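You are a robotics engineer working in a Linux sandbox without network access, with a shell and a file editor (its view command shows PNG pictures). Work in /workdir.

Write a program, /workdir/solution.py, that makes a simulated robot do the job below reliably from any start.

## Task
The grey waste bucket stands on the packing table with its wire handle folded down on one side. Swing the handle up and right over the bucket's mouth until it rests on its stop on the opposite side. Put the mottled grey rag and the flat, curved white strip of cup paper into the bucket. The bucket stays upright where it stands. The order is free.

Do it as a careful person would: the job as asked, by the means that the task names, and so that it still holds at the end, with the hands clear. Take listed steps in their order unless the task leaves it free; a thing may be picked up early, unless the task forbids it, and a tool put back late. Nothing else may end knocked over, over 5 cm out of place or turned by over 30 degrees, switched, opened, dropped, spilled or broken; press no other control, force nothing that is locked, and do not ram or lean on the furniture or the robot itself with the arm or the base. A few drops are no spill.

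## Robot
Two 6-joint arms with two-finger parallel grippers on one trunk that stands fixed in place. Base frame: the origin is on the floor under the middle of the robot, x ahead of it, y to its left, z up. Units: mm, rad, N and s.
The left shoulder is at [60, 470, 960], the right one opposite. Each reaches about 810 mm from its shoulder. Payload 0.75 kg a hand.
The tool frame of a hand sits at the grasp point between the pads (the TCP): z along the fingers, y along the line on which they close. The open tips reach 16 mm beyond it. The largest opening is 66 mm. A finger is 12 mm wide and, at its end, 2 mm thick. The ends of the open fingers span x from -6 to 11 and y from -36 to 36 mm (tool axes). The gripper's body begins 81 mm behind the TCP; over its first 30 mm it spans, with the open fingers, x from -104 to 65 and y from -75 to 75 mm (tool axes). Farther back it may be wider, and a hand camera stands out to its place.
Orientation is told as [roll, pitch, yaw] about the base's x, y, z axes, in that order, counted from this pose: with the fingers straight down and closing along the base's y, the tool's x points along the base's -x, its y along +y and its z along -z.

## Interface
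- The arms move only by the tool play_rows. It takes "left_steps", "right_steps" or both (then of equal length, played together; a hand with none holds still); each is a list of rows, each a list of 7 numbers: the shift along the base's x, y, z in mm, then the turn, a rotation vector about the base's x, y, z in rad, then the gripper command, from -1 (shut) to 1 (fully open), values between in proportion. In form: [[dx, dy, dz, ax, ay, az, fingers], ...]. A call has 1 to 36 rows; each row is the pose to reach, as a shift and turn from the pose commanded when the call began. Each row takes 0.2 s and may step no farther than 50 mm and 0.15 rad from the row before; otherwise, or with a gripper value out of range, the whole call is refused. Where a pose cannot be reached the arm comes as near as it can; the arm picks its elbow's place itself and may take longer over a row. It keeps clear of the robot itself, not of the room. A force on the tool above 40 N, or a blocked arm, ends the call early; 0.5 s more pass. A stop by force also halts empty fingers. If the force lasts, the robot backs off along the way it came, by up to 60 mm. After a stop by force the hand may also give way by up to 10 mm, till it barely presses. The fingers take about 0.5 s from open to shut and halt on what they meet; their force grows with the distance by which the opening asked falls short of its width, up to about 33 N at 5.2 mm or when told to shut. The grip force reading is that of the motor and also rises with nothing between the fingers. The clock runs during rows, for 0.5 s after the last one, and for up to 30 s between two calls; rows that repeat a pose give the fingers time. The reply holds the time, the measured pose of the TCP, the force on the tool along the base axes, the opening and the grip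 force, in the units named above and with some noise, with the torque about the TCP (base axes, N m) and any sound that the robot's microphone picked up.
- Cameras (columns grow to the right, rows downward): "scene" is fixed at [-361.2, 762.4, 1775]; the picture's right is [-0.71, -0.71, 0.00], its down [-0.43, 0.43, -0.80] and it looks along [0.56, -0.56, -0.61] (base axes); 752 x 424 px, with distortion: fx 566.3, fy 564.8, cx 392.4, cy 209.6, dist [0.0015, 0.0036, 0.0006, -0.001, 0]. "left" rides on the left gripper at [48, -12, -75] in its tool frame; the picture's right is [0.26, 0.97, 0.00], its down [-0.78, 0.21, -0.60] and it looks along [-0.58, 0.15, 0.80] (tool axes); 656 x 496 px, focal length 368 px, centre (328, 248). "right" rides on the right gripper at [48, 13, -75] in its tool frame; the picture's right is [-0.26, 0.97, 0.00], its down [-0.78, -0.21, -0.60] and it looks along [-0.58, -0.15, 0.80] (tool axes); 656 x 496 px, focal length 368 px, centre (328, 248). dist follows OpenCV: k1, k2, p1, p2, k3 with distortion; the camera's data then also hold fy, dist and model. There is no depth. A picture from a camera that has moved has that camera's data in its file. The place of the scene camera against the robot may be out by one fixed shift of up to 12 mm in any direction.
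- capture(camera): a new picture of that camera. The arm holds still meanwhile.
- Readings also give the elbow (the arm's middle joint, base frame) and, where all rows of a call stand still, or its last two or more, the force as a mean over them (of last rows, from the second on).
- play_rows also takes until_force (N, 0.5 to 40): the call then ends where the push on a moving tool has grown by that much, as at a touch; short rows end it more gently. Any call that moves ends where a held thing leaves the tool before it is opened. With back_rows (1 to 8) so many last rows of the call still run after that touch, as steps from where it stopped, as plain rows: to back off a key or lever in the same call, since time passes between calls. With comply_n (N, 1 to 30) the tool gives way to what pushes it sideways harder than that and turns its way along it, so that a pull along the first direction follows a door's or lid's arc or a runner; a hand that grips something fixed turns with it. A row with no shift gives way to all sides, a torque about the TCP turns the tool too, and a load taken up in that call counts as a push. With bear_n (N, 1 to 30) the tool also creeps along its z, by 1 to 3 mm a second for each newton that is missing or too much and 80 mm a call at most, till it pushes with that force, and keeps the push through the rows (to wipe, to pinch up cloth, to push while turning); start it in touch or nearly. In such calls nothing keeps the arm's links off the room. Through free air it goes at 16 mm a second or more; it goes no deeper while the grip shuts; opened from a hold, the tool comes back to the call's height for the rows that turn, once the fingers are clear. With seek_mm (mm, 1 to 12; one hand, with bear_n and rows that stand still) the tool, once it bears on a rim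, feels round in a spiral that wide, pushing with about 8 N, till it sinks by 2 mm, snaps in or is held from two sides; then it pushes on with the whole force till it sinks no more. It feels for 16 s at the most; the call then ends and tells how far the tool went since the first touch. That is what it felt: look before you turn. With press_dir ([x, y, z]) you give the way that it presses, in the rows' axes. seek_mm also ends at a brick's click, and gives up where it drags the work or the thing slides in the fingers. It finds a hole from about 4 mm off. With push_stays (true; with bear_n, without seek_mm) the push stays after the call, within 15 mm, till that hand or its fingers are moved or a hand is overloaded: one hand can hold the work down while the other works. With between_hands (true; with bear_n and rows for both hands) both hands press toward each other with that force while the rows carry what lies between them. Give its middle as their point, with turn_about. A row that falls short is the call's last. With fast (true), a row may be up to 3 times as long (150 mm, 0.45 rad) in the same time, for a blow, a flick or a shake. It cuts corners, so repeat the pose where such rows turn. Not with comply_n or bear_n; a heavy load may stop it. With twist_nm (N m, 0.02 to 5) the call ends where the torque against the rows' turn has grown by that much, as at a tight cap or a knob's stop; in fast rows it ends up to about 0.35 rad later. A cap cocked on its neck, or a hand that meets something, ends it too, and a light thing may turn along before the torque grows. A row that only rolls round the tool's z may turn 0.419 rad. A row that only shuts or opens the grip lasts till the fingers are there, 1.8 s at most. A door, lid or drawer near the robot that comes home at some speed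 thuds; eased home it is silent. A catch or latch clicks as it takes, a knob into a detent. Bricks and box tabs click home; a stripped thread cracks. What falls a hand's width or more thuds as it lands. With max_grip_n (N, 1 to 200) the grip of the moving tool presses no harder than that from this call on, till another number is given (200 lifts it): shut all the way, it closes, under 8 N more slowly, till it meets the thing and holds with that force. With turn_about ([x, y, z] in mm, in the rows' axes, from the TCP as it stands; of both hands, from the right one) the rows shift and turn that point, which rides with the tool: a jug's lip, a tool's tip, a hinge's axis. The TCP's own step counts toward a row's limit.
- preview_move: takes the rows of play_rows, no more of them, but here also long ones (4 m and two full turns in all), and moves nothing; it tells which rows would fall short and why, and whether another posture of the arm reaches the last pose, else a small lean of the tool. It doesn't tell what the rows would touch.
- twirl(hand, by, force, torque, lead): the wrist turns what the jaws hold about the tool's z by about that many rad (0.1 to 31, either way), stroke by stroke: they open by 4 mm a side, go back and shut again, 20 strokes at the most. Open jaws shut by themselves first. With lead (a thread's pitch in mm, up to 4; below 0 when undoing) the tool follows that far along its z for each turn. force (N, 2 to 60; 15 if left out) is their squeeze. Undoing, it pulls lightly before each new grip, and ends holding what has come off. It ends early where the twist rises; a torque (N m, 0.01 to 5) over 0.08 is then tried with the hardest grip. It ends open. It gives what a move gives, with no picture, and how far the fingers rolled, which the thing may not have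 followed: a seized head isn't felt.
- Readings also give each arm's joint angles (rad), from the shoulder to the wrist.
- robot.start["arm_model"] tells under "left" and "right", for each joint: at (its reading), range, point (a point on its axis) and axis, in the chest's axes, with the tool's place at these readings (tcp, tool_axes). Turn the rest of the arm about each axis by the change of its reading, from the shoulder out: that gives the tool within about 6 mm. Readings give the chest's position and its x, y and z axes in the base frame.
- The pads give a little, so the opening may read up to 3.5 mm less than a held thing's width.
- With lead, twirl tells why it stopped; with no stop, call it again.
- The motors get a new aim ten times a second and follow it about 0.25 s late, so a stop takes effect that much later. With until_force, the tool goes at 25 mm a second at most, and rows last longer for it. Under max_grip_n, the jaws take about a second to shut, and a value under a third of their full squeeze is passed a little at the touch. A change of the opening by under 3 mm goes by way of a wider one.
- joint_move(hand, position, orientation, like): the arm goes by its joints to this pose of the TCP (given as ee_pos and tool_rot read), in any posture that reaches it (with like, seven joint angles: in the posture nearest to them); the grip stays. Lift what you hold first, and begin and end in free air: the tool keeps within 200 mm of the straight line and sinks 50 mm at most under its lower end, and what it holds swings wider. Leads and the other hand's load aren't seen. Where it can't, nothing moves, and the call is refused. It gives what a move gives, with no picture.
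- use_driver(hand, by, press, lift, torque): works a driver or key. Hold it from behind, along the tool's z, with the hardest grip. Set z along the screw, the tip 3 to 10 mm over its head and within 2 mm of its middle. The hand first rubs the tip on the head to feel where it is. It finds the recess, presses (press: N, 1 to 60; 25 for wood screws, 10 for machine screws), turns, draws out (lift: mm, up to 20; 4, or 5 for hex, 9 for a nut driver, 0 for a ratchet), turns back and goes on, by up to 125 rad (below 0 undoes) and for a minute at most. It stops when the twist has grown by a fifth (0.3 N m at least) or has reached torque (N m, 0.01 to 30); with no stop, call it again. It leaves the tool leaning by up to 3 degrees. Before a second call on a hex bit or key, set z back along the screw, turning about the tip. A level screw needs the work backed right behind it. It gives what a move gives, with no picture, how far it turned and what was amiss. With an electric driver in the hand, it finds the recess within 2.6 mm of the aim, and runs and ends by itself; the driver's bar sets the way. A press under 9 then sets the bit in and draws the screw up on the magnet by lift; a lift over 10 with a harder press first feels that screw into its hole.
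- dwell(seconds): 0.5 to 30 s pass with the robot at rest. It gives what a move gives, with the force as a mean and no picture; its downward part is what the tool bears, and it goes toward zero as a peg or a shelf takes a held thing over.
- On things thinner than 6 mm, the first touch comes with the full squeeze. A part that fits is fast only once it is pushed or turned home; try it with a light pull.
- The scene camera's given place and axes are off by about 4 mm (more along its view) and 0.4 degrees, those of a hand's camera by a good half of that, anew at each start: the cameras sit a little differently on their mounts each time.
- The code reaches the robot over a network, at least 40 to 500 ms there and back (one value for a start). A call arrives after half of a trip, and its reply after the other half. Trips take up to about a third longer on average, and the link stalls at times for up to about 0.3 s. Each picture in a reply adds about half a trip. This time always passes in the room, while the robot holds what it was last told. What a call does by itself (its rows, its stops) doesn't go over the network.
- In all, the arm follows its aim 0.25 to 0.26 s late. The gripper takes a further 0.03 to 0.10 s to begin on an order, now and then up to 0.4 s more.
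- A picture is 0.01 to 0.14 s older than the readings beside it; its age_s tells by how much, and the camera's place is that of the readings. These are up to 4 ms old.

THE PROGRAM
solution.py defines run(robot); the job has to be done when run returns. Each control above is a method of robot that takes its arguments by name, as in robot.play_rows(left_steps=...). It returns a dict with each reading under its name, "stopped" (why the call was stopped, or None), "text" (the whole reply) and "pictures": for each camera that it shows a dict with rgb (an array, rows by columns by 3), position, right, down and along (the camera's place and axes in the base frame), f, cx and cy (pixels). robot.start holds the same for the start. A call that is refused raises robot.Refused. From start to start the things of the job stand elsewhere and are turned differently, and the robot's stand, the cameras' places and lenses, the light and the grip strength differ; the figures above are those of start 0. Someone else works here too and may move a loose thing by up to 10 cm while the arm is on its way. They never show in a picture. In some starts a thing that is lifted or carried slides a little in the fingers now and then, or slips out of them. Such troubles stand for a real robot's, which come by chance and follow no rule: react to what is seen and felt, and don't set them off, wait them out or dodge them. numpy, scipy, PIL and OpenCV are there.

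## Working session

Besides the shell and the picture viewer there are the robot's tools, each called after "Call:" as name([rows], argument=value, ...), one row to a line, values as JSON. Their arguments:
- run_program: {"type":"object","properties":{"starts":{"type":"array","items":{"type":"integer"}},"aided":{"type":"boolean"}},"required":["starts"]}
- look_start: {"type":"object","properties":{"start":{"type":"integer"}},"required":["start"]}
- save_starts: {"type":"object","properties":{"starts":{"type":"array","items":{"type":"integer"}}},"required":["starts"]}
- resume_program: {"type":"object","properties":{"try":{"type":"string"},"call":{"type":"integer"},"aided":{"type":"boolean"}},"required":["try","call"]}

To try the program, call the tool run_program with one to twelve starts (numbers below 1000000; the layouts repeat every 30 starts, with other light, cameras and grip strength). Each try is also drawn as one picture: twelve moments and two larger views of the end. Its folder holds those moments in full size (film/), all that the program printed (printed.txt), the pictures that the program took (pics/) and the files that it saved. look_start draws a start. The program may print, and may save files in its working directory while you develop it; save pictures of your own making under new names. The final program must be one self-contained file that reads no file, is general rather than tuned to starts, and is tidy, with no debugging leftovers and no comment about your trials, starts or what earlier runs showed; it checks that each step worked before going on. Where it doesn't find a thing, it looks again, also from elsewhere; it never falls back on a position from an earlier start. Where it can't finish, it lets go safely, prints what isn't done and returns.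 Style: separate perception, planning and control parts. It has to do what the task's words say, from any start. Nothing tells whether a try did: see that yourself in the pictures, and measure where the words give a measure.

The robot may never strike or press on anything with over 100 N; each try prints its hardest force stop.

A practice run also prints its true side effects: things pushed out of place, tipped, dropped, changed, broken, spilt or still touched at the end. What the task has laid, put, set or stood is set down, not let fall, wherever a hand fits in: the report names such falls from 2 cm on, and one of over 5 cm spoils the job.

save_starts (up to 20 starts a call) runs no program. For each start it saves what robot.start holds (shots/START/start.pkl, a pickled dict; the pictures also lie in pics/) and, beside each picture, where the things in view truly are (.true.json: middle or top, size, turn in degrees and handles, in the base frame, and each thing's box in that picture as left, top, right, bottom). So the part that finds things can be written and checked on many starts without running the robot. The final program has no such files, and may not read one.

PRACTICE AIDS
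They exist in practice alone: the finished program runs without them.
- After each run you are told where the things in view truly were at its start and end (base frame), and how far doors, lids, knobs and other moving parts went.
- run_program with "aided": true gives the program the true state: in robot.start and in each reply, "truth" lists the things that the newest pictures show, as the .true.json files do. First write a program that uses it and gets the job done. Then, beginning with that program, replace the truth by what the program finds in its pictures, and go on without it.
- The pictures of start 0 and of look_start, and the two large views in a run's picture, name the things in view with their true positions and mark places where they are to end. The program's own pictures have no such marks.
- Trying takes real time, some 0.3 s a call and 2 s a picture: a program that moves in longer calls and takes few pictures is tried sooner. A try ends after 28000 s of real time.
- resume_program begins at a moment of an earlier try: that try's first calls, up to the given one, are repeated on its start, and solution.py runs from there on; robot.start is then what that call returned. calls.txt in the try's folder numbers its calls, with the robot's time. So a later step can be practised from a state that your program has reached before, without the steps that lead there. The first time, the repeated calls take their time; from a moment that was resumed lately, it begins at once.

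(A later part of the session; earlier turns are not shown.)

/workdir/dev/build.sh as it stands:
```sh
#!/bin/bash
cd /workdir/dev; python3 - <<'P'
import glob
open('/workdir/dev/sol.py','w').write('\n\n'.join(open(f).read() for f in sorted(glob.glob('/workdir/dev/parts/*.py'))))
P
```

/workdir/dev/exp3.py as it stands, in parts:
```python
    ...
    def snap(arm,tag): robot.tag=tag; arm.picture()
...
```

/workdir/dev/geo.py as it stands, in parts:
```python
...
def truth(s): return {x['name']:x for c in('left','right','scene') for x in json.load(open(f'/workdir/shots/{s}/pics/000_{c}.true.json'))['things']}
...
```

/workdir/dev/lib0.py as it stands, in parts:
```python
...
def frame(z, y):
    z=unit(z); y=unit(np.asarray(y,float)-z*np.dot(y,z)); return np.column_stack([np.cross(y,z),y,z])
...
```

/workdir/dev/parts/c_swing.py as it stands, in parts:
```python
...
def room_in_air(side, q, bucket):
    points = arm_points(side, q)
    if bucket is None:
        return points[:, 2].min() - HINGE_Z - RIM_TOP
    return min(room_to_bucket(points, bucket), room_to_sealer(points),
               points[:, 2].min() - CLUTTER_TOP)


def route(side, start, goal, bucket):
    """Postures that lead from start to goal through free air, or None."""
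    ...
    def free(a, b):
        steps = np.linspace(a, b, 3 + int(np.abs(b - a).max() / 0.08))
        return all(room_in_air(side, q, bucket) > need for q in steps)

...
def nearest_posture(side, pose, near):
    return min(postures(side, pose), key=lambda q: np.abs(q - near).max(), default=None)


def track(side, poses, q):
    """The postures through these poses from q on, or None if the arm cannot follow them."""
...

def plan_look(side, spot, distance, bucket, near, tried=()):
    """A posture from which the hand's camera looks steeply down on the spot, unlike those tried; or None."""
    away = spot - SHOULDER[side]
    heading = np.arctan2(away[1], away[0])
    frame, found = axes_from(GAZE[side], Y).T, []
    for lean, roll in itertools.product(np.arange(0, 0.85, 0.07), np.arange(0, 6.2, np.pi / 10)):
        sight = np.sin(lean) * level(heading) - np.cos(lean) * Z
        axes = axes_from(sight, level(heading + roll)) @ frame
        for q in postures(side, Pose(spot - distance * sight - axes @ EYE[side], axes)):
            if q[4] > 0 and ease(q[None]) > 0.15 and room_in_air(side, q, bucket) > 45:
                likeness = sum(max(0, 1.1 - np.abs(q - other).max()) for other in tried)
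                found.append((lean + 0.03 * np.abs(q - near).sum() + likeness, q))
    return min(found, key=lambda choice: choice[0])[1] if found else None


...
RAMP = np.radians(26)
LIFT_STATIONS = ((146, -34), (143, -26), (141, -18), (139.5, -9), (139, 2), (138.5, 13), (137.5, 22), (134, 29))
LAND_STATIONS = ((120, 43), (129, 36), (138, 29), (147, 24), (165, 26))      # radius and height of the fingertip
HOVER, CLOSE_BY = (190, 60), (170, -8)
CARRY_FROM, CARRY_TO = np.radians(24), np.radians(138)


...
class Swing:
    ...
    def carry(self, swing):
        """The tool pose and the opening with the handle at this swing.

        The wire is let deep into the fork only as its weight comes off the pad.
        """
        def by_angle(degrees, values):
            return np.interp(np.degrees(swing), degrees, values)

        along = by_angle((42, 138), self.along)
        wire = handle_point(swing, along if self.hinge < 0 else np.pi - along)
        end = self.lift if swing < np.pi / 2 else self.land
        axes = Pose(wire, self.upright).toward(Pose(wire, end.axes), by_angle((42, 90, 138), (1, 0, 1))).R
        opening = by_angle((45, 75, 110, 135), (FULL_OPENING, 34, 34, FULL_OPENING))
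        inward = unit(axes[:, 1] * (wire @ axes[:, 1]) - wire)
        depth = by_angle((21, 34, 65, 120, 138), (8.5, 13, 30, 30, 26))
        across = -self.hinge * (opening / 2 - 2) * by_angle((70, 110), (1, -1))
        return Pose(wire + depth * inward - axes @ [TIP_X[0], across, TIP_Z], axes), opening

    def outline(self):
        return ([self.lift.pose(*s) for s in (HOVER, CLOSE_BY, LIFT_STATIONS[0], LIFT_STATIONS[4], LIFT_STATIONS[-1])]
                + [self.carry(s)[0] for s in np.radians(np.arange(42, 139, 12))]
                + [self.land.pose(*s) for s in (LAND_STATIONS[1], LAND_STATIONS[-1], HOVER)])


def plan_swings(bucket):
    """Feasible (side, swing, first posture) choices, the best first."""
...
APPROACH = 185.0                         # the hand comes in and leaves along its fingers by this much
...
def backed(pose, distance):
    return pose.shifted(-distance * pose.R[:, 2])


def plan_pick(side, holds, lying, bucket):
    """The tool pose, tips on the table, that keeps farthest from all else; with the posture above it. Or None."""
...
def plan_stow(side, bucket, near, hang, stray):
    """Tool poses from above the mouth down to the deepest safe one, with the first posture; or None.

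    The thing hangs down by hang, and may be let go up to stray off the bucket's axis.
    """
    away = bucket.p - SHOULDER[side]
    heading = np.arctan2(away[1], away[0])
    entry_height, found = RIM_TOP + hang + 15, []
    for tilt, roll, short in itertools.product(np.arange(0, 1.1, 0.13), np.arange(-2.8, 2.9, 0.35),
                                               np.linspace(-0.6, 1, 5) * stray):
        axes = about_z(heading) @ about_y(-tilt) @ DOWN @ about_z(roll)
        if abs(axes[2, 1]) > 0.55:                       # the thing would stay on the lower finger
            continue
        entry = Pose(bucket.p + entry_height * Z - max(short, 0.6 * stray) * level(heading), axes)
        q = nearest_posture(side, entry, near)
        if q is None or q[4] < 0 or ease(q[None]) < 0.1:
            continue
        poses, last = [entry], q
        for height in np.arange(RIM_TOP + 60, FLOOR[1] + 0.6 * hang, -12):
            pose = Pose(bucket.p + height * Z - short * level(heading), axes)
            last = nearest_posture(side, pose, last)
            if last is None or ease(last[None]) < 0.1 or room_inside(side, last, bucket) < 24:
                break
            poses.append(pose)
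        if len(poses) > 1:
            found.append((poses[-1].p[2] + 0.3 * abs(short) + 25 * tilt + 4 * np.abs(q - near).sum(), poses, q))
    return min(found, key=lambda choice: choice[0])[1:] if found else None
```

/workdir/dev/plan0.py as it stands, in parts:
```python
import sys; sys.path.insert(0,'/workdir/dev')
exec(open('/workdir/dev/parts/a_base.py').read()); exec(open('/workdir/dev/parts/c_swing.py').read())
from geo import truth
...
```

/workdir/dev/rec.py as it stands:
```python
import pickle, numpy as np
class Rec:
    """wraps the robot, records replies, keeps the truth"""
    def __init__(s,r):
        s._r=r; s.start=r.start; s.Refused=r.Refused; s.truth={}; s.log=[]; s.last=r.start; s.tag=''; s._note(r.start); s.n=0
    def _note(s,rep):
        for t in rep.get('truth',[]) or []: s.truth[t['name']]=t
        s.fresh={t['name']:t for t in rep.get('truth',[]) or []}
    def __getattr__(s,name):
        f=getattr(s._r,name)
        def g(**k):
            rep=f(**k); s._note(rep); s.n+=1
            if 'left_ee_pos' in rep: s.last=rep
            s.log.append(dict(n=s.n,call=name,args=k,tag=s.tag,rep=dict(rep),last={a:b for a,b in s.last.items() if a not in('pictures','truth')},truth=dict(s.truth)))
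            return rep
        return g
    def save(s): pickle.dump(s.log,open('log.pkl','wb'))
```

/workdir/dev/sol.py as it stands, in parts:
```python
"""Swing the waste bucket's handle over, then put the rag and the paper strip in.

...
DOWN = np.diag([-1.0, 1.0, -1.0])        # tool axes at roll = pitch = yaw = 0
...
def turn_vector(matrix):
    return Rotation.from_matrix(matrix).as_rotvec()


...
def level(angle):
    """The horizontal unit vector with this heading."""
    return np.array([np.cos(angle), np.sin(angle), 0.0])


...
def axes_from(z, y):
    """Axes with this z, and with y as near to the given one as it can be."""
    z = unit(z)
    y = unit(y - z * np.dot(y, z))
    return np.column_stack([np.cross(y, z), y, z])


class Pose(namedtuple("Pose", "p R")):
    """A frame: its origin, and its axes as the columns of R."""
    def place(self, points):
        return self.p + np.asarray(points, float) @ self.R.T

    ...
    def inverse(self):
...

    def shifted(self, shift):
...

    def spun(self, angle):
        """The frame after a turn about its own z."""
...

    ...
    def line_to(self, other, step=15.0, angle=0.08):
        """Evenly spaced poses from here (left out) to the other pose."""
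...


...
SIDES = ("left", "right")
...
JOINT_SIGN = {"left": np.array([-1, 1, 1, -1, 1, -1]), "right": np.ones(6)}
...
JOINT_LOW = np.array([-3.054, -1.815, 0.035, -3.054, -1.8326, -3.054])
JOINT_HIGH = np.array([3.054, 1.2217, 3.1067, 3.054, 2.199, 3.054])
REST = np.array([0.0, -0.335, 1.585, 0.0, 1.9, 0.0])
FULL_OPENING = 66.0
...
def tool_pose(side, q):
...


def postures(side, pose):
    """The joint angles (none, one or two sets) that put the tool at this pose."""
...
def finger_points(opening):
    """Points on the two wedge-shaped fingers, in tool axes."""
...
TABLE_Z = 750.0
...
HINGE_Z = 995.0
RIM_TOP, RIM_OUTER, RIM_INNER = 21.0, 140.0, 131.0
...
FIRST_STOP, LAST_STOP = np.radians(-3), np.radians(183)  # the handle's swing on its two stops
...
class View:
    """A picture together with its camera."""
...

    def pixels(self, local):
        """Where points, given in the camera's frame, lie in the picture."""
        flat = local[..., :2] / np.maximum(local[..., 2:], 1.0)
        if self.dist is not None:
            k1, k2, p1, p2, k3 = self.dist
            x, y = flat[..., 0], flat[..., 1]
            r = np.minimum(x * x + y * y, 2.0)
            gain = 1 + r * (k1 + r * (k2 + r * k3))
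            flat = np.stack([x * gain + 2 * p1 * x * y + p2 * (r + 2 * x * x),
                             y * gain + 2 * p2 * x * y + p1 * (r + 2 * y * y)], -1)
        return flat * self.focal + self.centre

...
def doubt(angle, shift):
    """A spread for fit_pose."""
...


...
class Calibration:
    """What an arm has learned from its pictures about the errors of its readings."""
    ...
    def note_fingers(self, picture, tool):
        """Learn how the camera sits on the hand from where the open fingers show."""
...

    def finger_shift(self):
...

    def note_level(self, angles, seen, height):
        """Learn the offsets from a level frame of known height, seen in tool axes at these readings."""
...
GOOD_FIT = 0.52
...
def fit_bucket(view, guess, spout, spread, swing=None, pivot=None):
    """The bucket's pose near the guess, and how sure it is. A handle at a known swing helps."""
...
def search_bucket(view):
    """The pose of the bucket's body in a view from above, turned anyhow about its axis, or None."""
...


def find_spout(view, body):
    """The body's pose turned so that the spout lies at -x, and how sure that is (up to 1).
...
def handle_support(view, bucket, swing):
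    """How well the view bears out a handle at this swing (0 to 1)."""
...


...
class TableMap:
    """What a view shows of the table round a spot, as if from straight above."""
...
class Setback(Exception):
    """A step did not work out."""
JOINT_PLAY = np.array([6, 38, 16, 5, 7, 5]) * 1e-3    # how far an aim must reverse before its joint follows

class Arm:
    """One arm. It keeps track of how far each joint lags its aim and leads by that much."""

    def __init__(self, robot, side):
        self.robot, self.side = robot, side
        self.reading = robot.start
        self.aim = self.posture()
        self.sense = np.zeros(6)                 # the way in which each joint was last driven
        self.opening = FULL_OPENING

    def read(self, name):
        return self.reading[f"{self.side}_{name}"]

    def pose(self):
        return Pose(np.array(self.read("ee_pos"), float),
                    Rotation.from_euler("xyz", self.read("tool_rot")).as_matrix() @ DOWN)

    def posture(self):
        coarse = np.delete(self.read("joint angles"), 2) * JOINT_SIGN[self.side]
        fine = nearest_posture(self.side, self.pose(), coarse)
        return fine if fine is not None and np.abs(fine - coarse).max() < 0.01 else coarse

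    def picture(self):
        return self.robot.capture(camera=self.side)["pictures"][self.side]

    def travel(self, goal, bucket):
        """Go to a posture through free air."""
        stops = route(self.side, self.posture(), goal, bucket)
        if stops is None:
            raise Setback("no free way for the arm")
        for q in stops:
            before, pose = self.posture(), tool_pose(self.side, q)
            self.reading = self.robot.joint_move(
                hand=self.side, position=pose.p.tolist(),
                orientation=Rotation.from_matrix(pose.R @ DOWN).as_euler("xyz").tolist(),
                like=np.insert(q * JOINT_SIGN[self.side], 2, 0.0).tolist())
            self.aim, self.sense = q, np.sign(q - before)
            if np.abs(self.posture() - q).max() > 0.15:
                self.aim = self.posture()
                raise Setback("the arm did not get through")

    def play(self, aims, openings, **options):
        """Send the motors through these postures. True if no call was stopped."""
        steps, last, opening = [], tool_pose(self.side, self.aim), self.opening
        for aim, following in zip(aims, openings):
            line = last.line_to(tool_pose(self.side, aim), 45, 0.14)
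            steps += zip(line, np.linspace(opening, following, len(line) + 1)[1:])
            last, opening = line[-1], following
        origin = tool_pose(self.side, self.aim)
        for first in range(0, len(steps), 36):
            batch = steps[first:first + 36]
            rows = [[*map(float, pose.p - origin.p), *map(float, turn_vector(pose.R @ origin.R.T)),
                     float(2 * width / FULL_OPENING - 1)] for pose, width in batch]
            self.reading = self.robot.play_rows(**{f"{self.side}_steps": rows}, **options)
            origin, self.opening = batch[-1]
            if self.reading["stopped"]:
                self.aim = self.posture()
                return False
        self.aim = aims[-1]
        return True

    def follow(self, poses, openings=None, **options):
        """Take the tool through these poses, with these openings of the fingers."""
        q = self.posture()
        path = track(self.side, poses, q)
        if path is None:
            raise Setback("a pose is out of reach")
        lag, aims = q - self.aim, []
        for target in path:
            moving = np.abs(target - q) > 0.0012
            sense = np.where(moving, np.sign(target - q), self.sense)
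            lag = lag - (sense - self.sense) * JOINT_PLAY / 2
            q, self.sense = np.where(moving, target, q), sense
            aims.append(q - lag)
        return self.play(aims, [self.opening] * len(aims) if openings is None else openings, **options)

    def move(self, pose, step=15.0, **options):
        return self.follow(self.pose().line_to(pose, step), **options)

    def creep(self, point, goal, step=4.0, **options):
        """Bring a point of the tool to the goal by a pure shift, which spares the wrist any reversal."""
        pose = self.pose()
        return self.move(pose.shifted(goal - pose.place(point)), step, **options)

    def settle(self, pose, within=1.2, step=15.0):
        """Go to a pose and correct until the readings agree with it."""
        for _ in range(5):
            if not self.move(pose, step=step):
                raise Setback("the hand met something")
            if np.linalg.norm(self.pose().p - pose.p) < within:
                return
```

```bash
cd /workdir/dev; python3 - <<'P'
c=open('parts/c_swing.py').read()
c=c.replace('''LIFT_STATIONS = ((146, -34), (143, -26), (141, -18), (139.5, -9), (139, 2), (138.5, 13), (137.5, 22), (134, 29))
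LAND_STATIONS = ((120, 43), (129, 36), (138, 29), (147, 24), (165, 26))      # radius and height of the fingertip
HOVER, CLOSE_BY = (190, 60), (170, -8)
CARRY_FROM, CARRY_TO = np.radians(24), np.radians(138)
''','''# Stations of the lower fingertip, as (radius, height) in the bucket's frame.
HOVER, CLOSE_BY = (190, 60), (170, -8)
UNDER_WIRE = ((147, -35), (144, -27), (142, -19))
PAST_RIM = ((141, -13), (141, -7), (141, -1), (141, 5), (141, 11), (140.5, 17), (139.5, 23), (135, 29))
DOWN_TO_STOP = ((120, 43), (129, 36), (138, 29), (147, 25), (165, 27))
CARRY = np.radians(np.r_[24:70:2, 70:139:3])
''')
c=c.replace('along = by_angle((42, 138), self.along)','along = by_angle((70, 110), self.along)')
c=c.replace('by_angle((21, 34, 65, 120, 138), (8.5, 13, 30, 30, 26))','by_angle((21, 45, 60, 85, 105, 138), (8.5, 13, 17, 28, 28, 21))')
c=c.replace('(HOVER, CLOSE_BY, LIFT_STATIONS[0], LIFT_STATIONS[4], LIFT_STATIONS[-1])','(HOVER, CLOSE_BY, UNDER_WIRE[0], PAST_RIM[2], PAST_RIM[-1])').replace('(LAND_STATIONS[1], LAND_STATIONS[-1], HOVER)','(DOWN_TO_STOP[1], DOWN_TO_STOP[-1], HOVER)')
c=c.replace('''def plan_look(side, spot, distance, bucket, near, tried=()):
    """A posture from which the hand's camera looks steeply down on the spot, unlike those tried; or None."""''','''def plan_look(side, spot, distance, bucket, near, tried=(), steepness=1.0):
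    """A posture from which the hand's camera looks down on the spot, unlike those tried; or None."""''')
c=c.replace('found.append((lean + 0.03','found.append((steepness * lean + 0.03')
c=c.replace('max(short, 0.6 * stray) * level(heading)','stray * level(heading)')
open('parts/c_swing.py','w').write(c)

b=open('parts/b_see.py').read()
b=b.replace('''    def pixels(self, local):''','''    def blank(self, points):
        """Ignore the part of the picture that a convex thing with these points covers."""
        local = self.frame.local(points)
        outline = self.pixels(local[local[:, 2] > 15]).astype(np.int32)
        if len(outline):
            self.free = cv2.fillConvexPoly(self.free.copy(), cv2.convexHull(outline), 0)

    def pixels(self, local):''')
open('parts/b_see.py','w').write(b)

d=open('parts/d_arm.py').read()
i=d.index('class Arm:'); j=d.index('    def play(')
d=d[:i]+'''class Arm:
    """One arm. It corrects its readings by what it has seen, and leads each joint by that joint's lag."""

    def __init__(self, robot, side):
        self.robot, self.side = robot, side
        self.reading = robot.start
        self.calibration = Calibration(side)
        self.aim = self.angles()                 # what the motors were last told
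        self.sense = np.zeros(6)                 # the way in which each joint was last driven
        self.opening = FULL_OPENING
        self.parked = True

    # ---- sensing

    def read(self, name):
        return self.reading[f"{self.side}_{name}"]

    def read_pose(self):
        return Pose(np.array(self.read("ee_pos"), float),
                    Rotation.from_euler("xyz", self.read("tool_rot")).as_matrix() @ DOWN)

    def angles(self):
        coarse = np.delete(self.read("joint angles"), 2) * JOINT_SIGN[self.side]
        fine = nearest_posture(self.side, self.read_pose(), coarse)
        return fine if fine is not None and np.abs(fine - coarse).max() < 0.01 else coarse

    def posture(self):
        return self.angles() + self.calibration.offsets

    def pose(self):
        return tool_pose(self.side, self.posture())

    def look(self):
        picture = self.robot.capture(camera=self.side)["pictures"][self.side]
        is_open = self.opening == FULL_OPENING
        if is_open and len(self.calibration.fingers) < 7:
            self.calibration.note_fingers(picture, self.read_pose())
        view = View(picture, self.side if is_open else None)
        mount = (self.read_pose().inverse() @ view.frame).shifted(-self.calibration.finger_shift())
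        view.frame = self.pose() @ mount
        if not is_open:
            view.blank(self.pose().place(finger_points(self.opening + 6)))
        return view

    def learn(self, bucket):
        """Calibrate on the bucket as just seen; gives its pose by the corrected readings."""
        seen = self.pose().inverse() @ bucket
        self.calibration.note_level(self.angles(), seen, HINGE_Z)
        return self.pose() @ seen

    # ---- moving

    def stops_to(self, goal, bucket):
        stops = None if goal is None else route(self.side, self.posture(), goal, bucket)
        if stops is None:
            raise Setback("there is no free way for the arm")
        self.parked = False
        return stops

    def travel(self, goal, bucket):
        """Go to a posture through free air."""
        for q in self.stops_to(goal, bucket):
            aim = np.clip(q - self.calibration.offsets, JOINT_LOW + 0.02, JOINT_HIGH - 0.02)
            before, pose = self.posture(), tool_pose(self.side, aim)
            try:
                self.reading = self.robot.joint_move(
                    hand=self.side, position=pose.p.tolist(),
                    orientation=Rotation.from_matrix(pose.R @ DOWN).as_euler("xyz").tolist(),
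                    like=np.insert(aim * JOINT_SIGN[self.side], 2, 0.0).tolist())
            except self.robot.Refused as refusal:
                raise Setback(f"a move was refused: {refusal}") from refusal
            self.aim, self.sense = aim, np.sign(q - before)
            if np.abs(self.posture() - q).max() > 0.15:
                self.aim = self.angles()
                raise Setback("the arm did not get through")

    def glide(self, goal, bucket):
        """Like travel, but slowly, for carrying."""
        for q in self.stops_to(goal, bucket):
            start = self.posture()
            count = 2 + int(np.abs(q - start).max() / 0.09 + np.linalg.norm(tool_pose(self.side, q).p - self.pose().p) / 60)
            self.follow([tool_pose(self.side, between) for between in np.linspace(start, q, count)[1:]])

    def park(self, bucket):
        if not self.parked:
            self.travel(REST, bucket)
            self.parked = True

    def rows(self, rows, **options):
        self.reading = self.robot.play_rows(**{f"{self.side}_steps": rows}, **options)
        if self.reading["stopped"]:
            self.aim = self.angles()
            raise Setback(f"the {self.side} hand was stopped: {self.reading['stopped']}")

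    def play(self, aims, openings):
        """Send the motors through these postures."""
        steps, last, opening = [], tool_pose(self.side, self.aim), self.opening
        origin = last
        for aim, following in zip(aims, openings):
            line = last.line_to(tool_pose(self.side, aim), 45, 0.14)
            steps += zip(line, np.linspace(opening, following, len(line) + 1)[1:])
            last, opening = line[-1], following
        for first in range(0, len(steps), 36):
            batch = steps[first:first + 36]
            self.rows([[*map(float, pose.p - origin.p), *map(float, turn_vector(pose.R @ origin.R.T)),
                        float(2 * width / FULL_OPENING - 1)] for pose, width in batch])
            origin, self.opening = batch[-1]
        self.aim = aims[-1]

    def follow(self, poses, openings=None):
        """Take the tool through these poses, with these openings of the fingers."""
        q = self.posture()
        path = track(self.side, poses, q)
        if path is None:
            raise Setback("a pose is out of reach")
        lag, aims = q - self.aim, []
        for target in path:
            moving = np.abs(target - q) > 0.0012
            sense = np.where(moving, np.sign(target - q), self.sense)
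            lag = lag - (sense - self.sense) * JOINT_PLAY / 2
            q, self.sense = np.where(moving, target, q), sense
            aims.append(q - lag)
        self.play(aims, [self.opening] * len(aims) if openings is None else openings)

    def move(self, pose, step=15.0):
        self.follow(self.pose().line_to(pose, step))

    def creep(self, point, goal, step=4.0):
        """Bring a point of the tool to the goal by a pure shift, which spares the wrist any reversal."""
        pose = self.pose()
        self.move(pose.shifted(goal - pose.place(point)), step)

    def grip(self, opening, rows=3, **options):
        self.opening = opening
        self.rows([[0, 0, 0, 0, 0, 0, float(2 * opening / FULL_OPENING - 1)]] * rows, **options)

    def pinch(self):
        """Press the open fingertips lightly on the table and shut them there."""
        for opening, rows in ((FULL_OPENING, 6), (0.65 * FULL_OPENING, 2), (0.0, 3)):
            self.grip(opening, rows, bear_n=4, press_dir=[0, 0, -1])

    def holds_something(self):
        return self.read("opening") > 0.6
'''
open('parts/d_arm.py','w').write(d)
P
cat > parts/e_job.py <<'P'
# hang: how far it dangles below the fingers; stray: how far off the bucket's axis it may be let go
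Thing = namedtuple("Thing", "name find recheck holds hang stray")
RAG = Thing("rag", find_rag, recheck_rag, rag_holds, 140, 70)
PAPER = Thing("paper strip", find_paper, recheck_paper, paper_holds, 70, 35)

BUCKET_SPOTS = ((450, 50), (450, -130), (450, 200), (600, 50), (320, 50))
TABLE_SPOTS = ((320, 240), (320, -240), (280, 60), (280, -60), (330, 430), (330, -400), (500, 240), (500, -200))


class Job:
    def __init__(self, robot):
        self.arms = {side: Arm(robot, side) for side in SIDES}
        self.bucket = None
        self.spout = np.pi                       # its bearing in the bucket's frame
        self.last_seen = {}

    def use(self, side):
        """This arm, with the other one out of its way."""
        for arm in self.arms.values():
            if arm.side != side:
                arm.park(self.bucket)
        return self.arms[side]

    def look_down(self, side, spot, distance, tried):
        arm = self.use(side)
        q = plan_look(side, spot, distance, self.bucket, arm.posture(), tried)
        arm.travel(q, self.bucket)
        tried.append(q)
        return arm.look()

    # ---- the bucket

    def find_bucket(self, sides):
        """Look down with these arms in turn, and go on until the bucket and its spout have been seen."""
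        spots = itertools.cycle([np.array([*spot, HINGE_Z]) for spot in BUCKET_SPOTS])
        spot = next(spots) if self.bucket is None else self.bucket.p
        tried, best, hinge_line = {side: [] for side in SIDES}, 0.0, Y
        for count, side in enumerate(sides + SIDES * 4, 1):
            try:
                view = self.look_down(side, spot, 440, tried[side])
            except Setback:
                continue
            body = search_bucket(view)
            if body is None:
                spot = next(spots)
                continue
            body, sure = find_spout(view, body)
            if sure > 0.3:
                body, _ = fit_bucket(view, body.spun(np.pi - self.spout), self.spout, doubt(0.012, 2), pivot=body.p)
            body = self.arms[side].learn(body)
            if sure > best:
                best, hinge_line = sure, body.R[:, 1]
            spot = np.array([*body.p[:2], HINGE_Z])
            self.bucket = Pose(spot, axes_from(Z, hinge_line))
            note('over', side, body.p, 'spout %.2f' % sure, self.arms[side].calibration.offsets * 1000, B=self.bucket)
            if count >= len(sides) and best > 0.3:
                return view
        raise Setback("the bucket was not found")

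    def sight_bucket(self, arm, spread, swing=None, touching=False):
        """Bring the bucket's pose up to date from close by; gives the view and the pose in it."""
        view = arm.look()
        pose, sure = fit_bucket(view, self.bucket, self.spout, spread, swing, arm.pose().p)
        if sure < GOOD_FIT:
            pose, sure = fit_bucket(view, self.bucket, self.spout, doubt(0.03, 14), swing, arm.pose().p)
        if sure < GOOD_FIT:
            raise Setback("the bucket is not where it was")
        self.bucket = pose if touching else arm.learn(pose)
        note('sight', '%.2f' % sure, 'h %.2f/%.2f' % (handle_support(view, pose, FIRST_STOP), handle_support(view, pose, LAST_STOP)), B=self.bucket)
        return view, pose

    # ---- the handle

    def handle_rests(self, arm, stop, spread):
        """Whether the hand, hovering on that side, sees the handle on that stop."""
        view, pose = self.sight_bucket(arm, spread)
        return handle_support(view, pose, stop) > 0.4

    def scoop_handle(self, arm, scoop):
        arm.move(self.bucket @ scoop.pose(*CLOSE_BY), 8)
        self.sight_bucket(arm, doubt(0.012, 2.5), FIRST_STOP)
        arm.move(self.bucket @ scoop.pose(*UNDER_WIRE[0]), 6)
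        for station in UNDER_WIRE[1:]:
            arm.creep(scoop.tip, self.bucket.place(scoop.spot(*station)))
            self.sight_bucket(arm, doubt(0.008, 1.5), FIRST_STOP)
        for station in PAST_RIM:
            arm.creep(scoop.tip, self.bucket.place(scoop.spot(*station)), 3)
            t = self.bucket.local(arm.pose().place(scoop.tip)); note('   tip', station, np.array([np.hypot(*t[:2]), t[2]]))
        view, pose = self.sight_bucket(arm, doubt(0.012, 2.5), touching=True)
        if handle_support(view, pose, FIRST_STOP) > 0.35:
            raise Setback("the wire slipped off the finger")

    def crank_handle(self, arm, swing):
        self.scoop_handle(arm, swing.lift)
        for part in np.array_split(CARRY, 4):
            poses, openings = zip(*map(swing.carry, part))
            arm.follow([self.bucket @ pose for pose in poses], openings)
            note('   carry', np.degrees(part[-1]), self.bucket.local(arm.pose().p) - poses[-1].p, snap=arm)
        self.sight_bucket(arm, doubt(0.02, 5), touching=True)
        for station in DOWN_TO_STOP:
            arm.creep(swing.land.tip, self.bucket.place(swing.land.spot(*station)))
        arm.move(self.bucket @ swing.land.pose(*HOVER))

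    def swing_handle(self):
        for attempt in range(6):
            choices = plan_swings(self.bucket)
            if not choices:
                raise Setback("the handle is out of reach")
            side, swing, q = choices[0]
            note('swing', side, swing.hinge, np.degrees([*swing.along, swing.lift.slant, swing.land.slant]))
            arm = self.use(side)
            try:
                arm.travel(q, self.bucket)
                if self.handle_rests(arm, FIRST_STOP, doubt(0.025, 8)):
                    self.crank_handle(arm, swing)
                else:
                    arm.travel(nearest_posture(side, self.bucket @ swing.land.pose(*HOVER), q), self.bucket)
                if self.handle_rests(arm, LAST_STOP, doubt(0.015, 4)):
                    return
                raise Setback("the handle is not on its far stop")
            except Setback as setback:
                print(f"Handle: {setback}; trying again.")
                self.withdraw(arm)
                self.find_bucket((side,))
        raise Setback("the handle would not stay on the finger")

    def withdraw(self, arm):
        """Let go and draw the hand back along its fingers until it is in free air."""
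        arm.grip(FULL_OPENING)
        for _ in range(5):
            if room_in_air(arm.side, arm.posture(), self.bucket) > 20:
                return
            arm.move(backed(arm.pose(), 40).shifted(8 * Z))

    # ---- the rag and the paper

    def search_table(self, thing):
        """The arm that is to fetch the thing, and how the thing lies."""
        spots = [np.array([*spot, TABLE_Z]) for spot in TABLE_SPOTS]
        if thing.name in self.last_seen:
            spots.sort(key=lambda spot: np.linalg.norm(spot - self.last_seen[thing.name]))
        for spot in spots:
            side = "left" if spot[1] > 0 else "right"
            try:
                table = TableMap(self.look_down(side, spot, 560, []), self.bucket, spot)
            except Setback:
                continue
            found = {other.name: other.find(table) for other in (RAG, PAPER)}
            self.last_seen.update({name: lying.pose.p for name, lying in found.items() if lying})
            if found[thing.name]:
                return self.arms[side], found[thing.name]
        raise Setback(f"the {thing.name} was not found")

    def pick_up(self, arm, thing, lying):
        plan = plan_pick(arm.side, thing.holds(lying), lying, self.bucket)
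        if plan is None:
            raise Setback(f"there is no room to grasp the {thing.name}")
        grasp, above = plan
        hold = lying.pose.inverse() @ grasp
        note('pick', thing.name, lying.pose.p, grasp.p, grasp.R[:, 2], grasp.R[:, 1])
        arm.travel(above, self.bucket)
        for back in (90, 40, 14):
            pose = thing.recheck(arm.look(), self.bucket, lying, grasp.p)
            if pose is None:
                raise Setback(f"the {thing.name} has been moved")
            lying, grasp = lying._replace(pose=pose), pose @ hold
            arm.move(backed(grasp, back), 15 if back > 20 else 6)
            note('   down', back, pose.p, grasp.local(arm.pose().p))
        arm.creep(np.zeros(3), backed(grasp, 5).p)
        note('   down', grasp.local(arm.pose().p))
        arm.pinch()
        note('   pinch', grasp.local(arm.pose().p), arm.read('opening'), snap=arm)
        arm.move(backed(arm.pose(), APPROACH), 20)
        note('   lifted', arm.read('opening'), snap=arm)
        if not arm.holds_something():
            raise Setback(f"the fingers missed the {thing.name}")

    def lay_in(self, arm, thing):
        pose = arm.pose()
        rise = [pose.shifted(up * Z) for up in np.arange(25, HINGE_Z + RIM_TOP + thing.hang + 40 - pose.p[2], 25)]
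        while rise and track(arm.side, rise, arm.posture()) is None:
            rise.pop()
        arm.follow(rise)
        arm.glide(plan_look(arm.side, self.bucket.p, 400, self.bucket, arm.posture(), steepness=0.1), self.bucket)
        note('   carrying', arm.read('opening'), arm.pose().p)
        try: self.sight_bucket(arm, doubt(0.02, 7))
        except Setback: note('NO SIGHT')
        plan = plan_stow(arm.side, self.bucket, arm.posture(), thing.hang, thing.stray)
        if plan is None:
            raise Setback("the bucket's mouth is out of reach")
        poses, entry = plan
        arm.glide(entry, self.bucket)
        arm.move(poses[1])
        arm.follow(poses[1:])
        note('   deep', poses[-1].p, arm.pose().p, arm.read('opening'), snap=arm)
        arm.grip(FULL_OPENING, 5)
        arm.follow(poses[:0:-2] + poses[1].line_to(poses[0], 30))

    def put_away(self, thing):
        for attempt in range(5):
            arm, lying = self.search_table(thing)
            try:
                self.pick_up(arm, thing, lying)
                self.lay_in(arm, thing)
                self.find_bucket(("left",))
                return
            except Setback as setback:
                print(f"{thing.name.capitalize()}: {setback}; trying again.")
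                self.withdraw(arm)
        raise Setback(f"the {thing.name} could not be held")


def run(robot):
    job = Job(robot)
    job.find_bucket(("left", "left", "right", "right"))
    job.swing_handle()
    job.put_away(RAG)
    job.put_away(PAPER)
    for arm in job.arms.values():
        arm.park(job.bucket)
P
cat > drive.py <<'P'
"""practice wrapper: logs calls and notes; the truth is only written beside the notes"""
import sol, numpy as np, traceback
from rec import Rec
np.set_printoptions(precision=1,suppress=True,linewidth=170)
def run(robot):
    robot=Rec(robot); out=open('o.txt','w')
    def note(*a,B=None,snap=None):
        if snap is not None: robot.tag=str(a[0]).strip(); robot.capture(camera=snap.side); robot.tag=''
        s=''; b=robot.truth.get('waste bucket')
        if b and (B is not None or snap is not None):
            s=' T %s %s/%s h%.0f'%(b['centre'][:2],b['yaw'],b['tilt'],90-robot.truth.get('waste bucket handle',{}).get('now',np.nan))
            if B is not None: s+=' err %s %.1f'%(B.p-[*b['centre'][:2],995],(np.degrees(np.arctan2(B.R[1,0],B.R[0,0]))+90-b['yaw']+180)%360-180)
        elif B is not None: s=' B %s %.1f'%(B.p,np.degrees(np.arctan2(B.R[1,0],B.R[0,0]))+90)
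        print(robot.n,'%.0fs'%robot.last['time'],*a,s,file=out,flush=True)
    sol.note=note; sol.print=lambda *a:(print(*a),note('PRINT',*a))
    try: sol.run(robot)
    except Exception: print(traceback.format_exc()[-700:]); note(traceback.format_exc())
    finally: robot.save()
P
./build.sh; cd ..; sed -i 's/exp3/drive/' solution.py; python3 -c "
import sys; sys.path.insert(0,'dev'); import sol"
```

```text
(no output)
```

Call:
run_program(starts=[1,2], aided=true)

```text
start 1: the program ran to its end; ended at 218 s after 128 calls; force stops 0; side effects: none; picture: runs/009_start1/film.png
truly, at the start (base frame, mm): waste bucket handle middle [499.0, -38.0, 988.0], turned to 93.0 degrees (shut 93.0, open -93.0); cotton rag middle [260.0, -220.0, 753.0], its own corners [[179.0, -169.0, 751.0], [207.0, -307.0, 751.0], [338.0, -268.0, 756.0], [311.0, -134.0, 752.0]], 93% lying open; waste bucket middle [484.0, 94.0, 883.0], turned 6.0 degrees; paper cup blank middle [280.0, 300.0, 750.0], its own corners [[217.0, 335.0, 750.0], [284.0, 228.0, 750.0], [339.0, 238.0, 750.0], [250.0, 380.0, 750.0]], 100% lying open; top cup middle [430.0, -370.0, 876.0], turned -90.0 degrees; top cup middle [425.0, -280.0, 876.0], turned -23.0 degrees; counted cup stack middle [430.0, -370.0, 823.0], turned -90.0 degrees; top cup middle [530.0, -365.0, 876.0], turned 111.0 degrees; counted cup stack middle [425.0, -280.0, 823.0], turned -23.0 degrees; top cup middle [525.0, -270.0, 876.0], turned 178.0 degrees; cup scale tare button middle [414.0, 415.0, 769.0], slid to -0.0 (shut 0.0, open 2.0); counted cup stack middle [530.0, -365.0, 823.0], turned 111.0 degrees; top cup middle [435.0, -190.0, 876.0], turned 44.0 degrees; sealer timer dial middle [414.0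, 314.0, 771.0], turned to 105.0 degrees (shut 0.0, open 245.0); sealer arm middle [585.0, 300.0, 880.0], turned to 24.0 degrees (shut 24.0, open 0.0); cup scale middle [500.0, 470.0, 759.0], turned -90.0 degrees
truly, at the end (base frame, mm): waste bucket handle middle [471.0, 227.0, 988.0], turned to -93.0 degrees (shut 93.0, open -93.0); cotton rag middle [509.0, 89.0, 765.0], its own corners [[427.0, 100.0, 755.0], [518.0, 56.0, 755.0], [552.0, 113.0, 761.0], [559.0, 155.0, 759.0]], 52% lying open; waste bucket middle [485.0, 95.0, 883.0], turned 6.0 degrees; paper cup blank middle [486.0, 101.0, 784.0], its own corners [[546.0, 77.0, 807.0], [475.0, 168.0, 782.0], [430.0, 155.0, 755.0], [525.0, 28.0, 795.0]], 86% lying open; top cup middle [430.0, -370.0, 876.0], turned -90.0 degrees; top cup middle [425.0, -280.0, 876.0], turned -23.0 degrees; counted cup stack middle [430.0, -370.0, 823.0], turned -90.0 degrees; top cup middle [530.0, -365.0, 876.0], turned 111.0 degrees; counted cup stack middle [425.0, -280.0, 823.0], turned -23.0 degrees; top cup middle [525.0, -270.0, 876.0], turned 178.0 degrees; counted cup stack middle [530.0, -365.0, 823.0], turned 111.0 degrees; top cup middle [435.0, -190.0, 876.0], turned 44.0 degrees; sealer arm middle [585.0, 300.0, 880.0], turned to 24.0 degrees (shut 24.0, open 0.0); sealer timer dial middle [414.0, 314.0, 771.0], turned to 105.0 degrees (shut 0.0, open 245.0); counted cup stack middle [525.0, -270.0, 823.0], turned 178.0 degrees; top cup middle [635.0, -355.0, 876.0], turned -115.0 degrees
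truly, parts that move: waste bucket handle turns from 93 (shut) to -93 (open) degrees: 93 at the start, -93 to 93 on the way, -93 at the end; cup scale tare button slides from 0 (shut) to 2 (open) mm: -0 at the start, -0 to -0 on the way, -0 at the end; sealer timer dial turns from 0 (shut) to 245 (open) degrees: 105 at the start, 105 to 105 on the way, 105 at the end; sealer arm turns from 24 (shut) to 0 (open) degrees: 24 at the start, 24 to 24 on the way, 24 at the end; hand wheel turns from 0 (shut) to 360 (open) degrees: 0 at the start, 0 to 0 on the way, 0 at the end
Handle: the handle is not on its far stop; trying again.
Paper strip: the left hand was stopped: stopped in row 2 (left hand): the held thing left the tool; the commanded pose is now the measured one; trying again.

start 2: the program ran to its end; ended at 223 s after 160 calls; force stops 1, the hardest at 40 N; side effects: none; picture: runs/009_start2/film.png
truly, at the start (base frame, mm): waste bucket handle middle [360.0, -45.0, 988.0], turned to 93.0 degrees (shut 93.0, open -93.0); cotton rag middle [310.0, -270.0, 753.0], its own corners [[229.0, -219.0, 751.0], [257.0, -357.0, 751.0], [388.0, -318.0, 756.0], [361.0, -184.0, 752.0]], 93% lying open; waste bucket middle [491.0, -23.0, 883.0], turned -81.0 degrees; paper cup blank middle [330.0, 250.0, 750.0], its own corners [[267.0, 285.0, 750.0], [334.0, 178.0, 750.0], [389.0, 188.0, 750.0], [300.0, 330.0, 750.0]], 100% lying open; top cup middle [480.0, -420.0, 876.0], turned -90.0 degrees; top cup middle [475.0, -330.0, 876.0], turned -23.0 degrees; counted cup stack middle [480.0, -420.0, 823.0], turned -90.0 degrees; counted cup stack middle [475.0, -330.0, 823.0], turned -23.0 degrees; top cup middle [580.0, -415.0, 876.0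], turned 111.0 degrees; top cup middle [485.0, -240.0, 876.0], turned 44.0 degrees; top cup middle [575.0, -320.0, 876.0], turned 178.0 degrees; counted cup stack middle [580.0, -415.0, 823.0], turned 111.0 degrees; cup scale tare button middle [464.0, 365.0, 769.0], slid to -0.0 (shut 0.0, open 2.0); counted cup stack middle [485.0, -240.0, 823.0], turned 44.0 degrees
truly, at the end (base frame, mm): waste bucket handle middle [614.0, -15.0, 989.0], turned to -93.0 degrees (shut 93.0, open -93.0); cotton rag middle [534.0, -6.0, 775.0], its own corners [[518.0, -41.0, 755.0], [540.0, -14.0, 756.0], [570.0, -51.0, 755.0], [535.0, 59.0, 760.0]], 34% lying open; waste bucket middle [482.0, -21.0, 883.0], turned -88.0 degrees; paper cup blank middle [318.0, 246.0, 750.0], its own corners [[260.0, 287.0, 750.0], [313.0, 174.0, 750.0], [369.0, 178.0, 750.0], [298.0, 328.0, 750.0]], 100% lying open; sealer timer dial middle [464.0, 264.0, 771.0], turned to 105.0 degrees (shut 0.0, open 245.0); cup scale tare button middle [464.0, 365.0, 769.0], slid to -0.0 (shut 0.0, open 2.0); top cup middle [480.0, -420.0, 876.0], turned -90.0 degrees; sealer arm middle [635.0, 250.0, 880.0], turned to 24.0 degrees (shut 24.0, open 0.0); plastic sleeve middle [553.0, 125.0, 750.0], its own corners [[663.0, 78.0, 750.0], [663.0, 172.0, 750.0], [448.0, 173.0, 750.0], [448.0, 79.0, 750.0]], 100% lying open; top cup middle [475.0, -330.0, 876.0], turned -23.0 degrees; cup scale middle [550.0, 420.0, 759.0], turned -90.0 degrees; counted cup stack middle [480.0, -420.0, 823.0], turned -90.0 degrees; heat sealer middle [635.0, 250.0, 791.0], turned -90.0 degrees; counted cup stack middle [475.0, -330.0, 823.0], turned -23.0 degrees; top cup middle [580.0, -415.0, 876.0], turned 111.0 degrees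; top cup middle [485.0, -240.0, 876.0], turned 44.0 degrees
truly, parts that move: waste bucket handle turns from 93 (shut) to -93 (open) degrees: 93 at the start, -93 to 93 on the way, -93 at the end; cup scale tare button slides from 0 (shut) to 2 (open) mm: -0 at the start, -0 to -0 on the way, -0 at the end; sealer arm turns from 24 (shut) to 0 (open) degrees: 24 at the start, 24 to 24 on the way, 24 at the end; sealer timer dial turns from 0 (shut) to 245 (open) degrees: 105 at the start, 105 to 105 on the way, 105 at the end
Paper strip: the left hand was stopped: stopped in row 2 (left hand): the held thing left the tool; the commanded pose is now the measured one; trying again.
Paper strip: the left hand was stopped: stopped in row 2 (left hand): the held thing left the tool; the commanded pose is now the measured one; trying again.
Paper strip: the left hand was stopped: stopped in row 1 (left hand): the force on the tool passed its limit at 40 N (the readings are from after the stop); the commanded pose is now the measured one; trying again.
Paper strip: the left hand was stopped: stopped in row 2 (left hand): the held thing left the tool; the commanded pose is now the measured one; trying again.
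Paper strip: the left hand was stopped: stopped in row 2 (left hand): the held thing left the tool; the commanded pose is now the measured one; trying again.
Traceback (most recent call last):
  File "/workdir/dev/drive.py", line 16, in run
    try: sol.run(robot)
         ~~~~~~~^^^^^^^
  File "/workdir/dev/sol.py", line 1313, in run
    job.put_away(PAPER)
    ~~~~~~~~~~~~^^^^^^^
  File "/workdir/dev/sol.py", line 1305, in put_away
    raise Setback(f"the {thing.name} could not be held")
sol.Setback: the paper strip could not be held
```

```bash
cd /workdir; cut -c1-170 runs/009_start1/o.txt | grep -v "   tip"; grep "   tip" runs/009_start1/o.txt | cut -d' ' -f6- | tr '\n' ';'; echo; grep -A22 "pick paper" runs/009_start2/o.txt | head -26 | cut -c1-150; wc -l dev/sol.py
```

```text
2 3s over left [481.7 101.  992.9] spout 0.71 [-0.  -1.4  1.  24.2 33.1  2.2]  T [484.0, 94.0] 6.0/0 h-3 err [-2.3  7.   0. ] -1.6
4 8s over left [491.2 113.5 993.5] spout 0.70 [  0.   -3.2  -0.4  77.5  13.7 -47.3]  T [484.0, 94.0] 6.0/0 h-3 err [ 7.2 19.5  0. ] -1.6
7 14s over right [472.7  72.2 992.7] spout 0.72 [  0.  -11.2  -6.  -19.2   8.7  -7.8]  T [484.0, 94.0] 6.0/0 h-3 err [-11.3 -21.8   0. ] 0.3
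9 20s over right [478.1  68.7 990.1] spout 0.32 [ -0.  -14.    2.1 -11.6  10.7 -22. ]  T [484.0, 94.0] 6.0/0 h-3 err [ -5.9 -25.3   0. ] 0.3
9 20s swing left -1 [40. 52. 48. 36.] 
12 29s sight 0.57 h 0.02/0.20  T [484.0, 94.0] 6.0/0 h-3 err [-10.5 -27.9   9.2] 0.9
15 33s sight 0.76 h 0.00/0.01  T [484.0, 94.0] 6.0/0 h-3 err [12.9  6.2 -0.7] 7.1
15 33s PRINT Handle: the handle is not on its far stop; trying again. 
18 38s over left [494.1 109.1 992.5] spout 0.75 [ -0.   13.6 -15.5  78.6  12.9 -50.1]  T [484.0, 94.0] 6.0/0 h-3 err [10.1 15.1  0. ] 2.0
18 38s swing left -1 [40. 52. 40. 36.] 
20 44s sight 0.85 h 0.87/0.06  T [484.0, 94.0] 6.0/0 h-3 err [11.5 10.4 -0.7] 1.9
22 47s sight 0.83 h 0.95/0.03  T [484.0, 94.0] 6.0/0 h-3 err [11.1 11.2 -0.6] 2.6
25 51s sight 0.74 h 0.92/0.00  T [484.0, 94.0] 6.0/0 h-3 err [11.4 12.8 -0.2] 2.8
27 53s sight 0.79 h 0.90/0.00  T [484.0, 94.0] 6.0/0 h-3 err [11.  12.6 -0.2] 2.8
36 63s sight 0.82 h 0.06/0.00  T [484.0, 94.0] 6.0/0 h20 err [11.4 12.8  0.2] 2.8
38 66s    carry 46.0 [-0.8  0.8  2.5]  T [487.0, 98.0] 5.0/0 h45
40 70s    carry 70.0 [-2.   0.6  2.9]  T [487.0, 98.0] 5.0/0 h67
42 73s    carry 103.0 [-0.2  0.6  1.3]  T [487.0, 98.0] 5.0/0 h87
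44 76s    carry 136.0 [-0.7 -0.2  1.5]  T [487.0, 98.0] 5.0/0 h131
45 76s sight 0.88 h 0.00/0.00  T [487.0, 98.0] 5.0/0 h131 err [11.4 12.7 -1.7] 4.0
52 86s sight 0.89 h 0.00/0.64  T [485.0, 95.0] 6.0/0 h183 err [11.8 13.2 -1. ] 1.4
57 96s pick rag [ 243.2 -232.3  750. ] [ 271.8 -222.2  766. ] [ 0.  0. -1.] [-0.7  0.7  0. ] 
60 101s    down 90 [ 243.2 -232.3  750. ] [  0.1  -0.1 -89.9] 
62 103s    down 40 [ 243.2 -232.3  750. ] [ -0.2  -0.5 -40. ] 
64 105s    down 14 [ 243.2 -232.3  750. ] [ -1.   -0.5 -14.8] 
65 107s    down [-0.1  0.  -5.2] 
69 117s    pinch [-0.3  0.3 -4.9] 3.8  T [485.0, 95.0] 6.0/0 h183
71 120s    lifted 2.0  T [485.0, 95.0] 6.0/0 h183
73 126s    carrying 2.0 [ 341.   -76.8 1191.2] 
74 126s NO SIGHT 
78 132s    deep [ 471.5   74.7 1051. ] [ 472.3   76.5 1044.1] 2.0  T [485.0, 95.0] 6.0/0 h183
83 143s over left [497.  112.3 990.7] spout 0.65 [  0.   11.8 -10.6  83.1  10.  -51.1]  T [485.0, 95.0] 6.0/0 h183 err [12.  17.3  0. ] 1.8
85 146s pick paper strip [289.1 314.4 752.3] [287.7 316.5 768.3] [ 0.  0. -1.] [-0.8 -0.6  0. ] 
88 150s    down 90 [289.6 312.4 750.5] [ -0.4   0.5 -89.9] 
90 152s    down 40 [290.1 311.2 750.4] [ -0.2  -0.7 -40.4] 
92 154s    down 14 [290.1 310.3 750. ] [  0.1   0.9 -13. ] 
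93 155s    down [-0.7  0.1 -5.3] 
95 159s PRINT Paper strip: the left hand was stopped: stopped in row 2 (left hand): the held thing left the tool; the commanded pose is now the measured one; trying again
102 168s pick paper strip [290.8 315.1 750. ] [289.4 317.3 766. ] [ 0.  0. -1.] [-0.8 -0.5  0. ] 
105 172s    down 90 [291.3 313.1 750.7] [ -1.8  -0.6 -88.5] 
107 174s    down 40 [291.3 311.7 750.5] [  2.6   1.1 -40.9] 
109 176s    down 14 [291.4 310.7 750.2] [ -1.4  -0.4 -13.1] 
110 177s    down [ 0.4 -0.4 -5.2] 
114 184s    pinch [ 1.4 -0.1  0.6] 1.5  T [485.0, 95.0] 6.0/0 h183
116 187s    lifted 1.5  T [485.0, 95.0] 6.0/0 h183
118 193s    carrying 1.5 [ 460.2  139.9 1299.2] 
119 193s NO SIGHT 
123 206s    deep [491.6 116.7 884. ] [494.4 109.8 884.8] 1.5  T [485.0, 95.0] 6.0/0 h183
127 214s over left [496.5 112.6 990.4] spout 0.65 [  0.   10.9  -9.8  83.1  10.5 -50.9]  T [485.0, 95.0] 6.0/0 h183 err [11.5 17.6  0. ] 2.0
tip (141, -13) [141.9 -12.9] ;tip (141, -7) [140.9  -8.7] ;tip (141, -1) [141.2  -3.5] ;tip (141, 5) [141.3   4.3] ;tip (141, 11) [140.7  12.1] ;tip (140.5, 17) [140.2  17. ] ;tip (139.5, 23) [140.1  23.3] ;tip (135, 29) [137.1  29.8] ;
77 118s pick paper strip [333.8 256.1 754.4] [328.7 263.9 770.4] [ 0.  0. -1.] [0.8 0.6 0. ] 
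80 123s    down 90 [331.6 258.9 754.1] [  0.7   1.5 -90.6] 
82 124s    down 40 [333.2 258.  753.4] [ -0.5  -0.2 -40.6] 
84 126s    down 14 [333.8 257.5 752.4] [  1.   -0.6 -12.2] 
85 127s    down [-0.4  0.4 -5.1] 
87 130s PRINT Paper strip: the left hand was stopped: stopped in row 2 (left hand): the held thing left the tool; the commanded pose is now the measur
94 140s pick paper strip [331.2 253.8 753.6] [326.4 261.7 769.6] [ 0.  0. -1.] [0.8 0.6 0. ] 
97 145s    down 90 [330.2 256.6 753.6] [  0.4   1.7 -91.2] 
99 146s    down 40 [331.4 256.2 753.6] [ -1.4  -0.7 -38.3] 
101 148s    down 14 [332.4 255.7 752.5] [  0.2  -0.5 -14.6] 
102 149s    down [ 0.5  0.1 -5.8] 
104 152s PRINT Paper strip: the left hand was stopped: stopped in row 2 (left hand): the held thing left the tool; the commanded pose is now the measu
111 162s pick paper strip [329.1 253.4 754.3] [324.7 261.5 770.3] [ 0.  0. -1.] [0.9 0.5 0. ] 
114 167s    down 90 [327.3 256.8 754. ] [  0.    1.2 -91.7] 
116 168s    down 40 [329.2 255.8 752.7] [  0.2  -1.6 -40.4] 
118 170s    down 14 [330.  255.2 752.2] [  2.5  -1.2 -11.6] 
119 171s    down [-1.7  1.  -5.8] 
121 173s PRINT Paper strip: the left hand was stopped: stopped in row 1 (left hand): the force on the tool passed its limit at 40 N (the readings are 
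128 182s pick paper strip [330.7 258.2 753.5] [326.4 266.5 769.5] [ 0.  0. -1.] [0.9 0.5 0. ] 
131 187s    down 90 [327.9 258.7 753.9] [ -1.7   0.2 -89.8] 
133 189s    down 40 [329.4 257.6 752.7] [  1.6  -0.9 -40.2] 
135 191s    down 14 [329.9 257.3 752.6] [  0.4   0.7 -14. ] 
136 192s    down [ 0.3 -0.3 -4.4] 
138 195s PRINT Paper strip: the left hand was stopped: stopped in row 2 (left hand): the held thing left the tool; the commanded pose is now the measu
145 204s pick paper strip [328.2 256.3 754. ] [323.9 264.5 770. ] [ 0.  0. -1.] [0.9 0.5 0. ] 
148 209s    down 90 [324.7 256.7 753.9] [  0.7  -0.7 -90.5] 
1315 dev/sol.py
```

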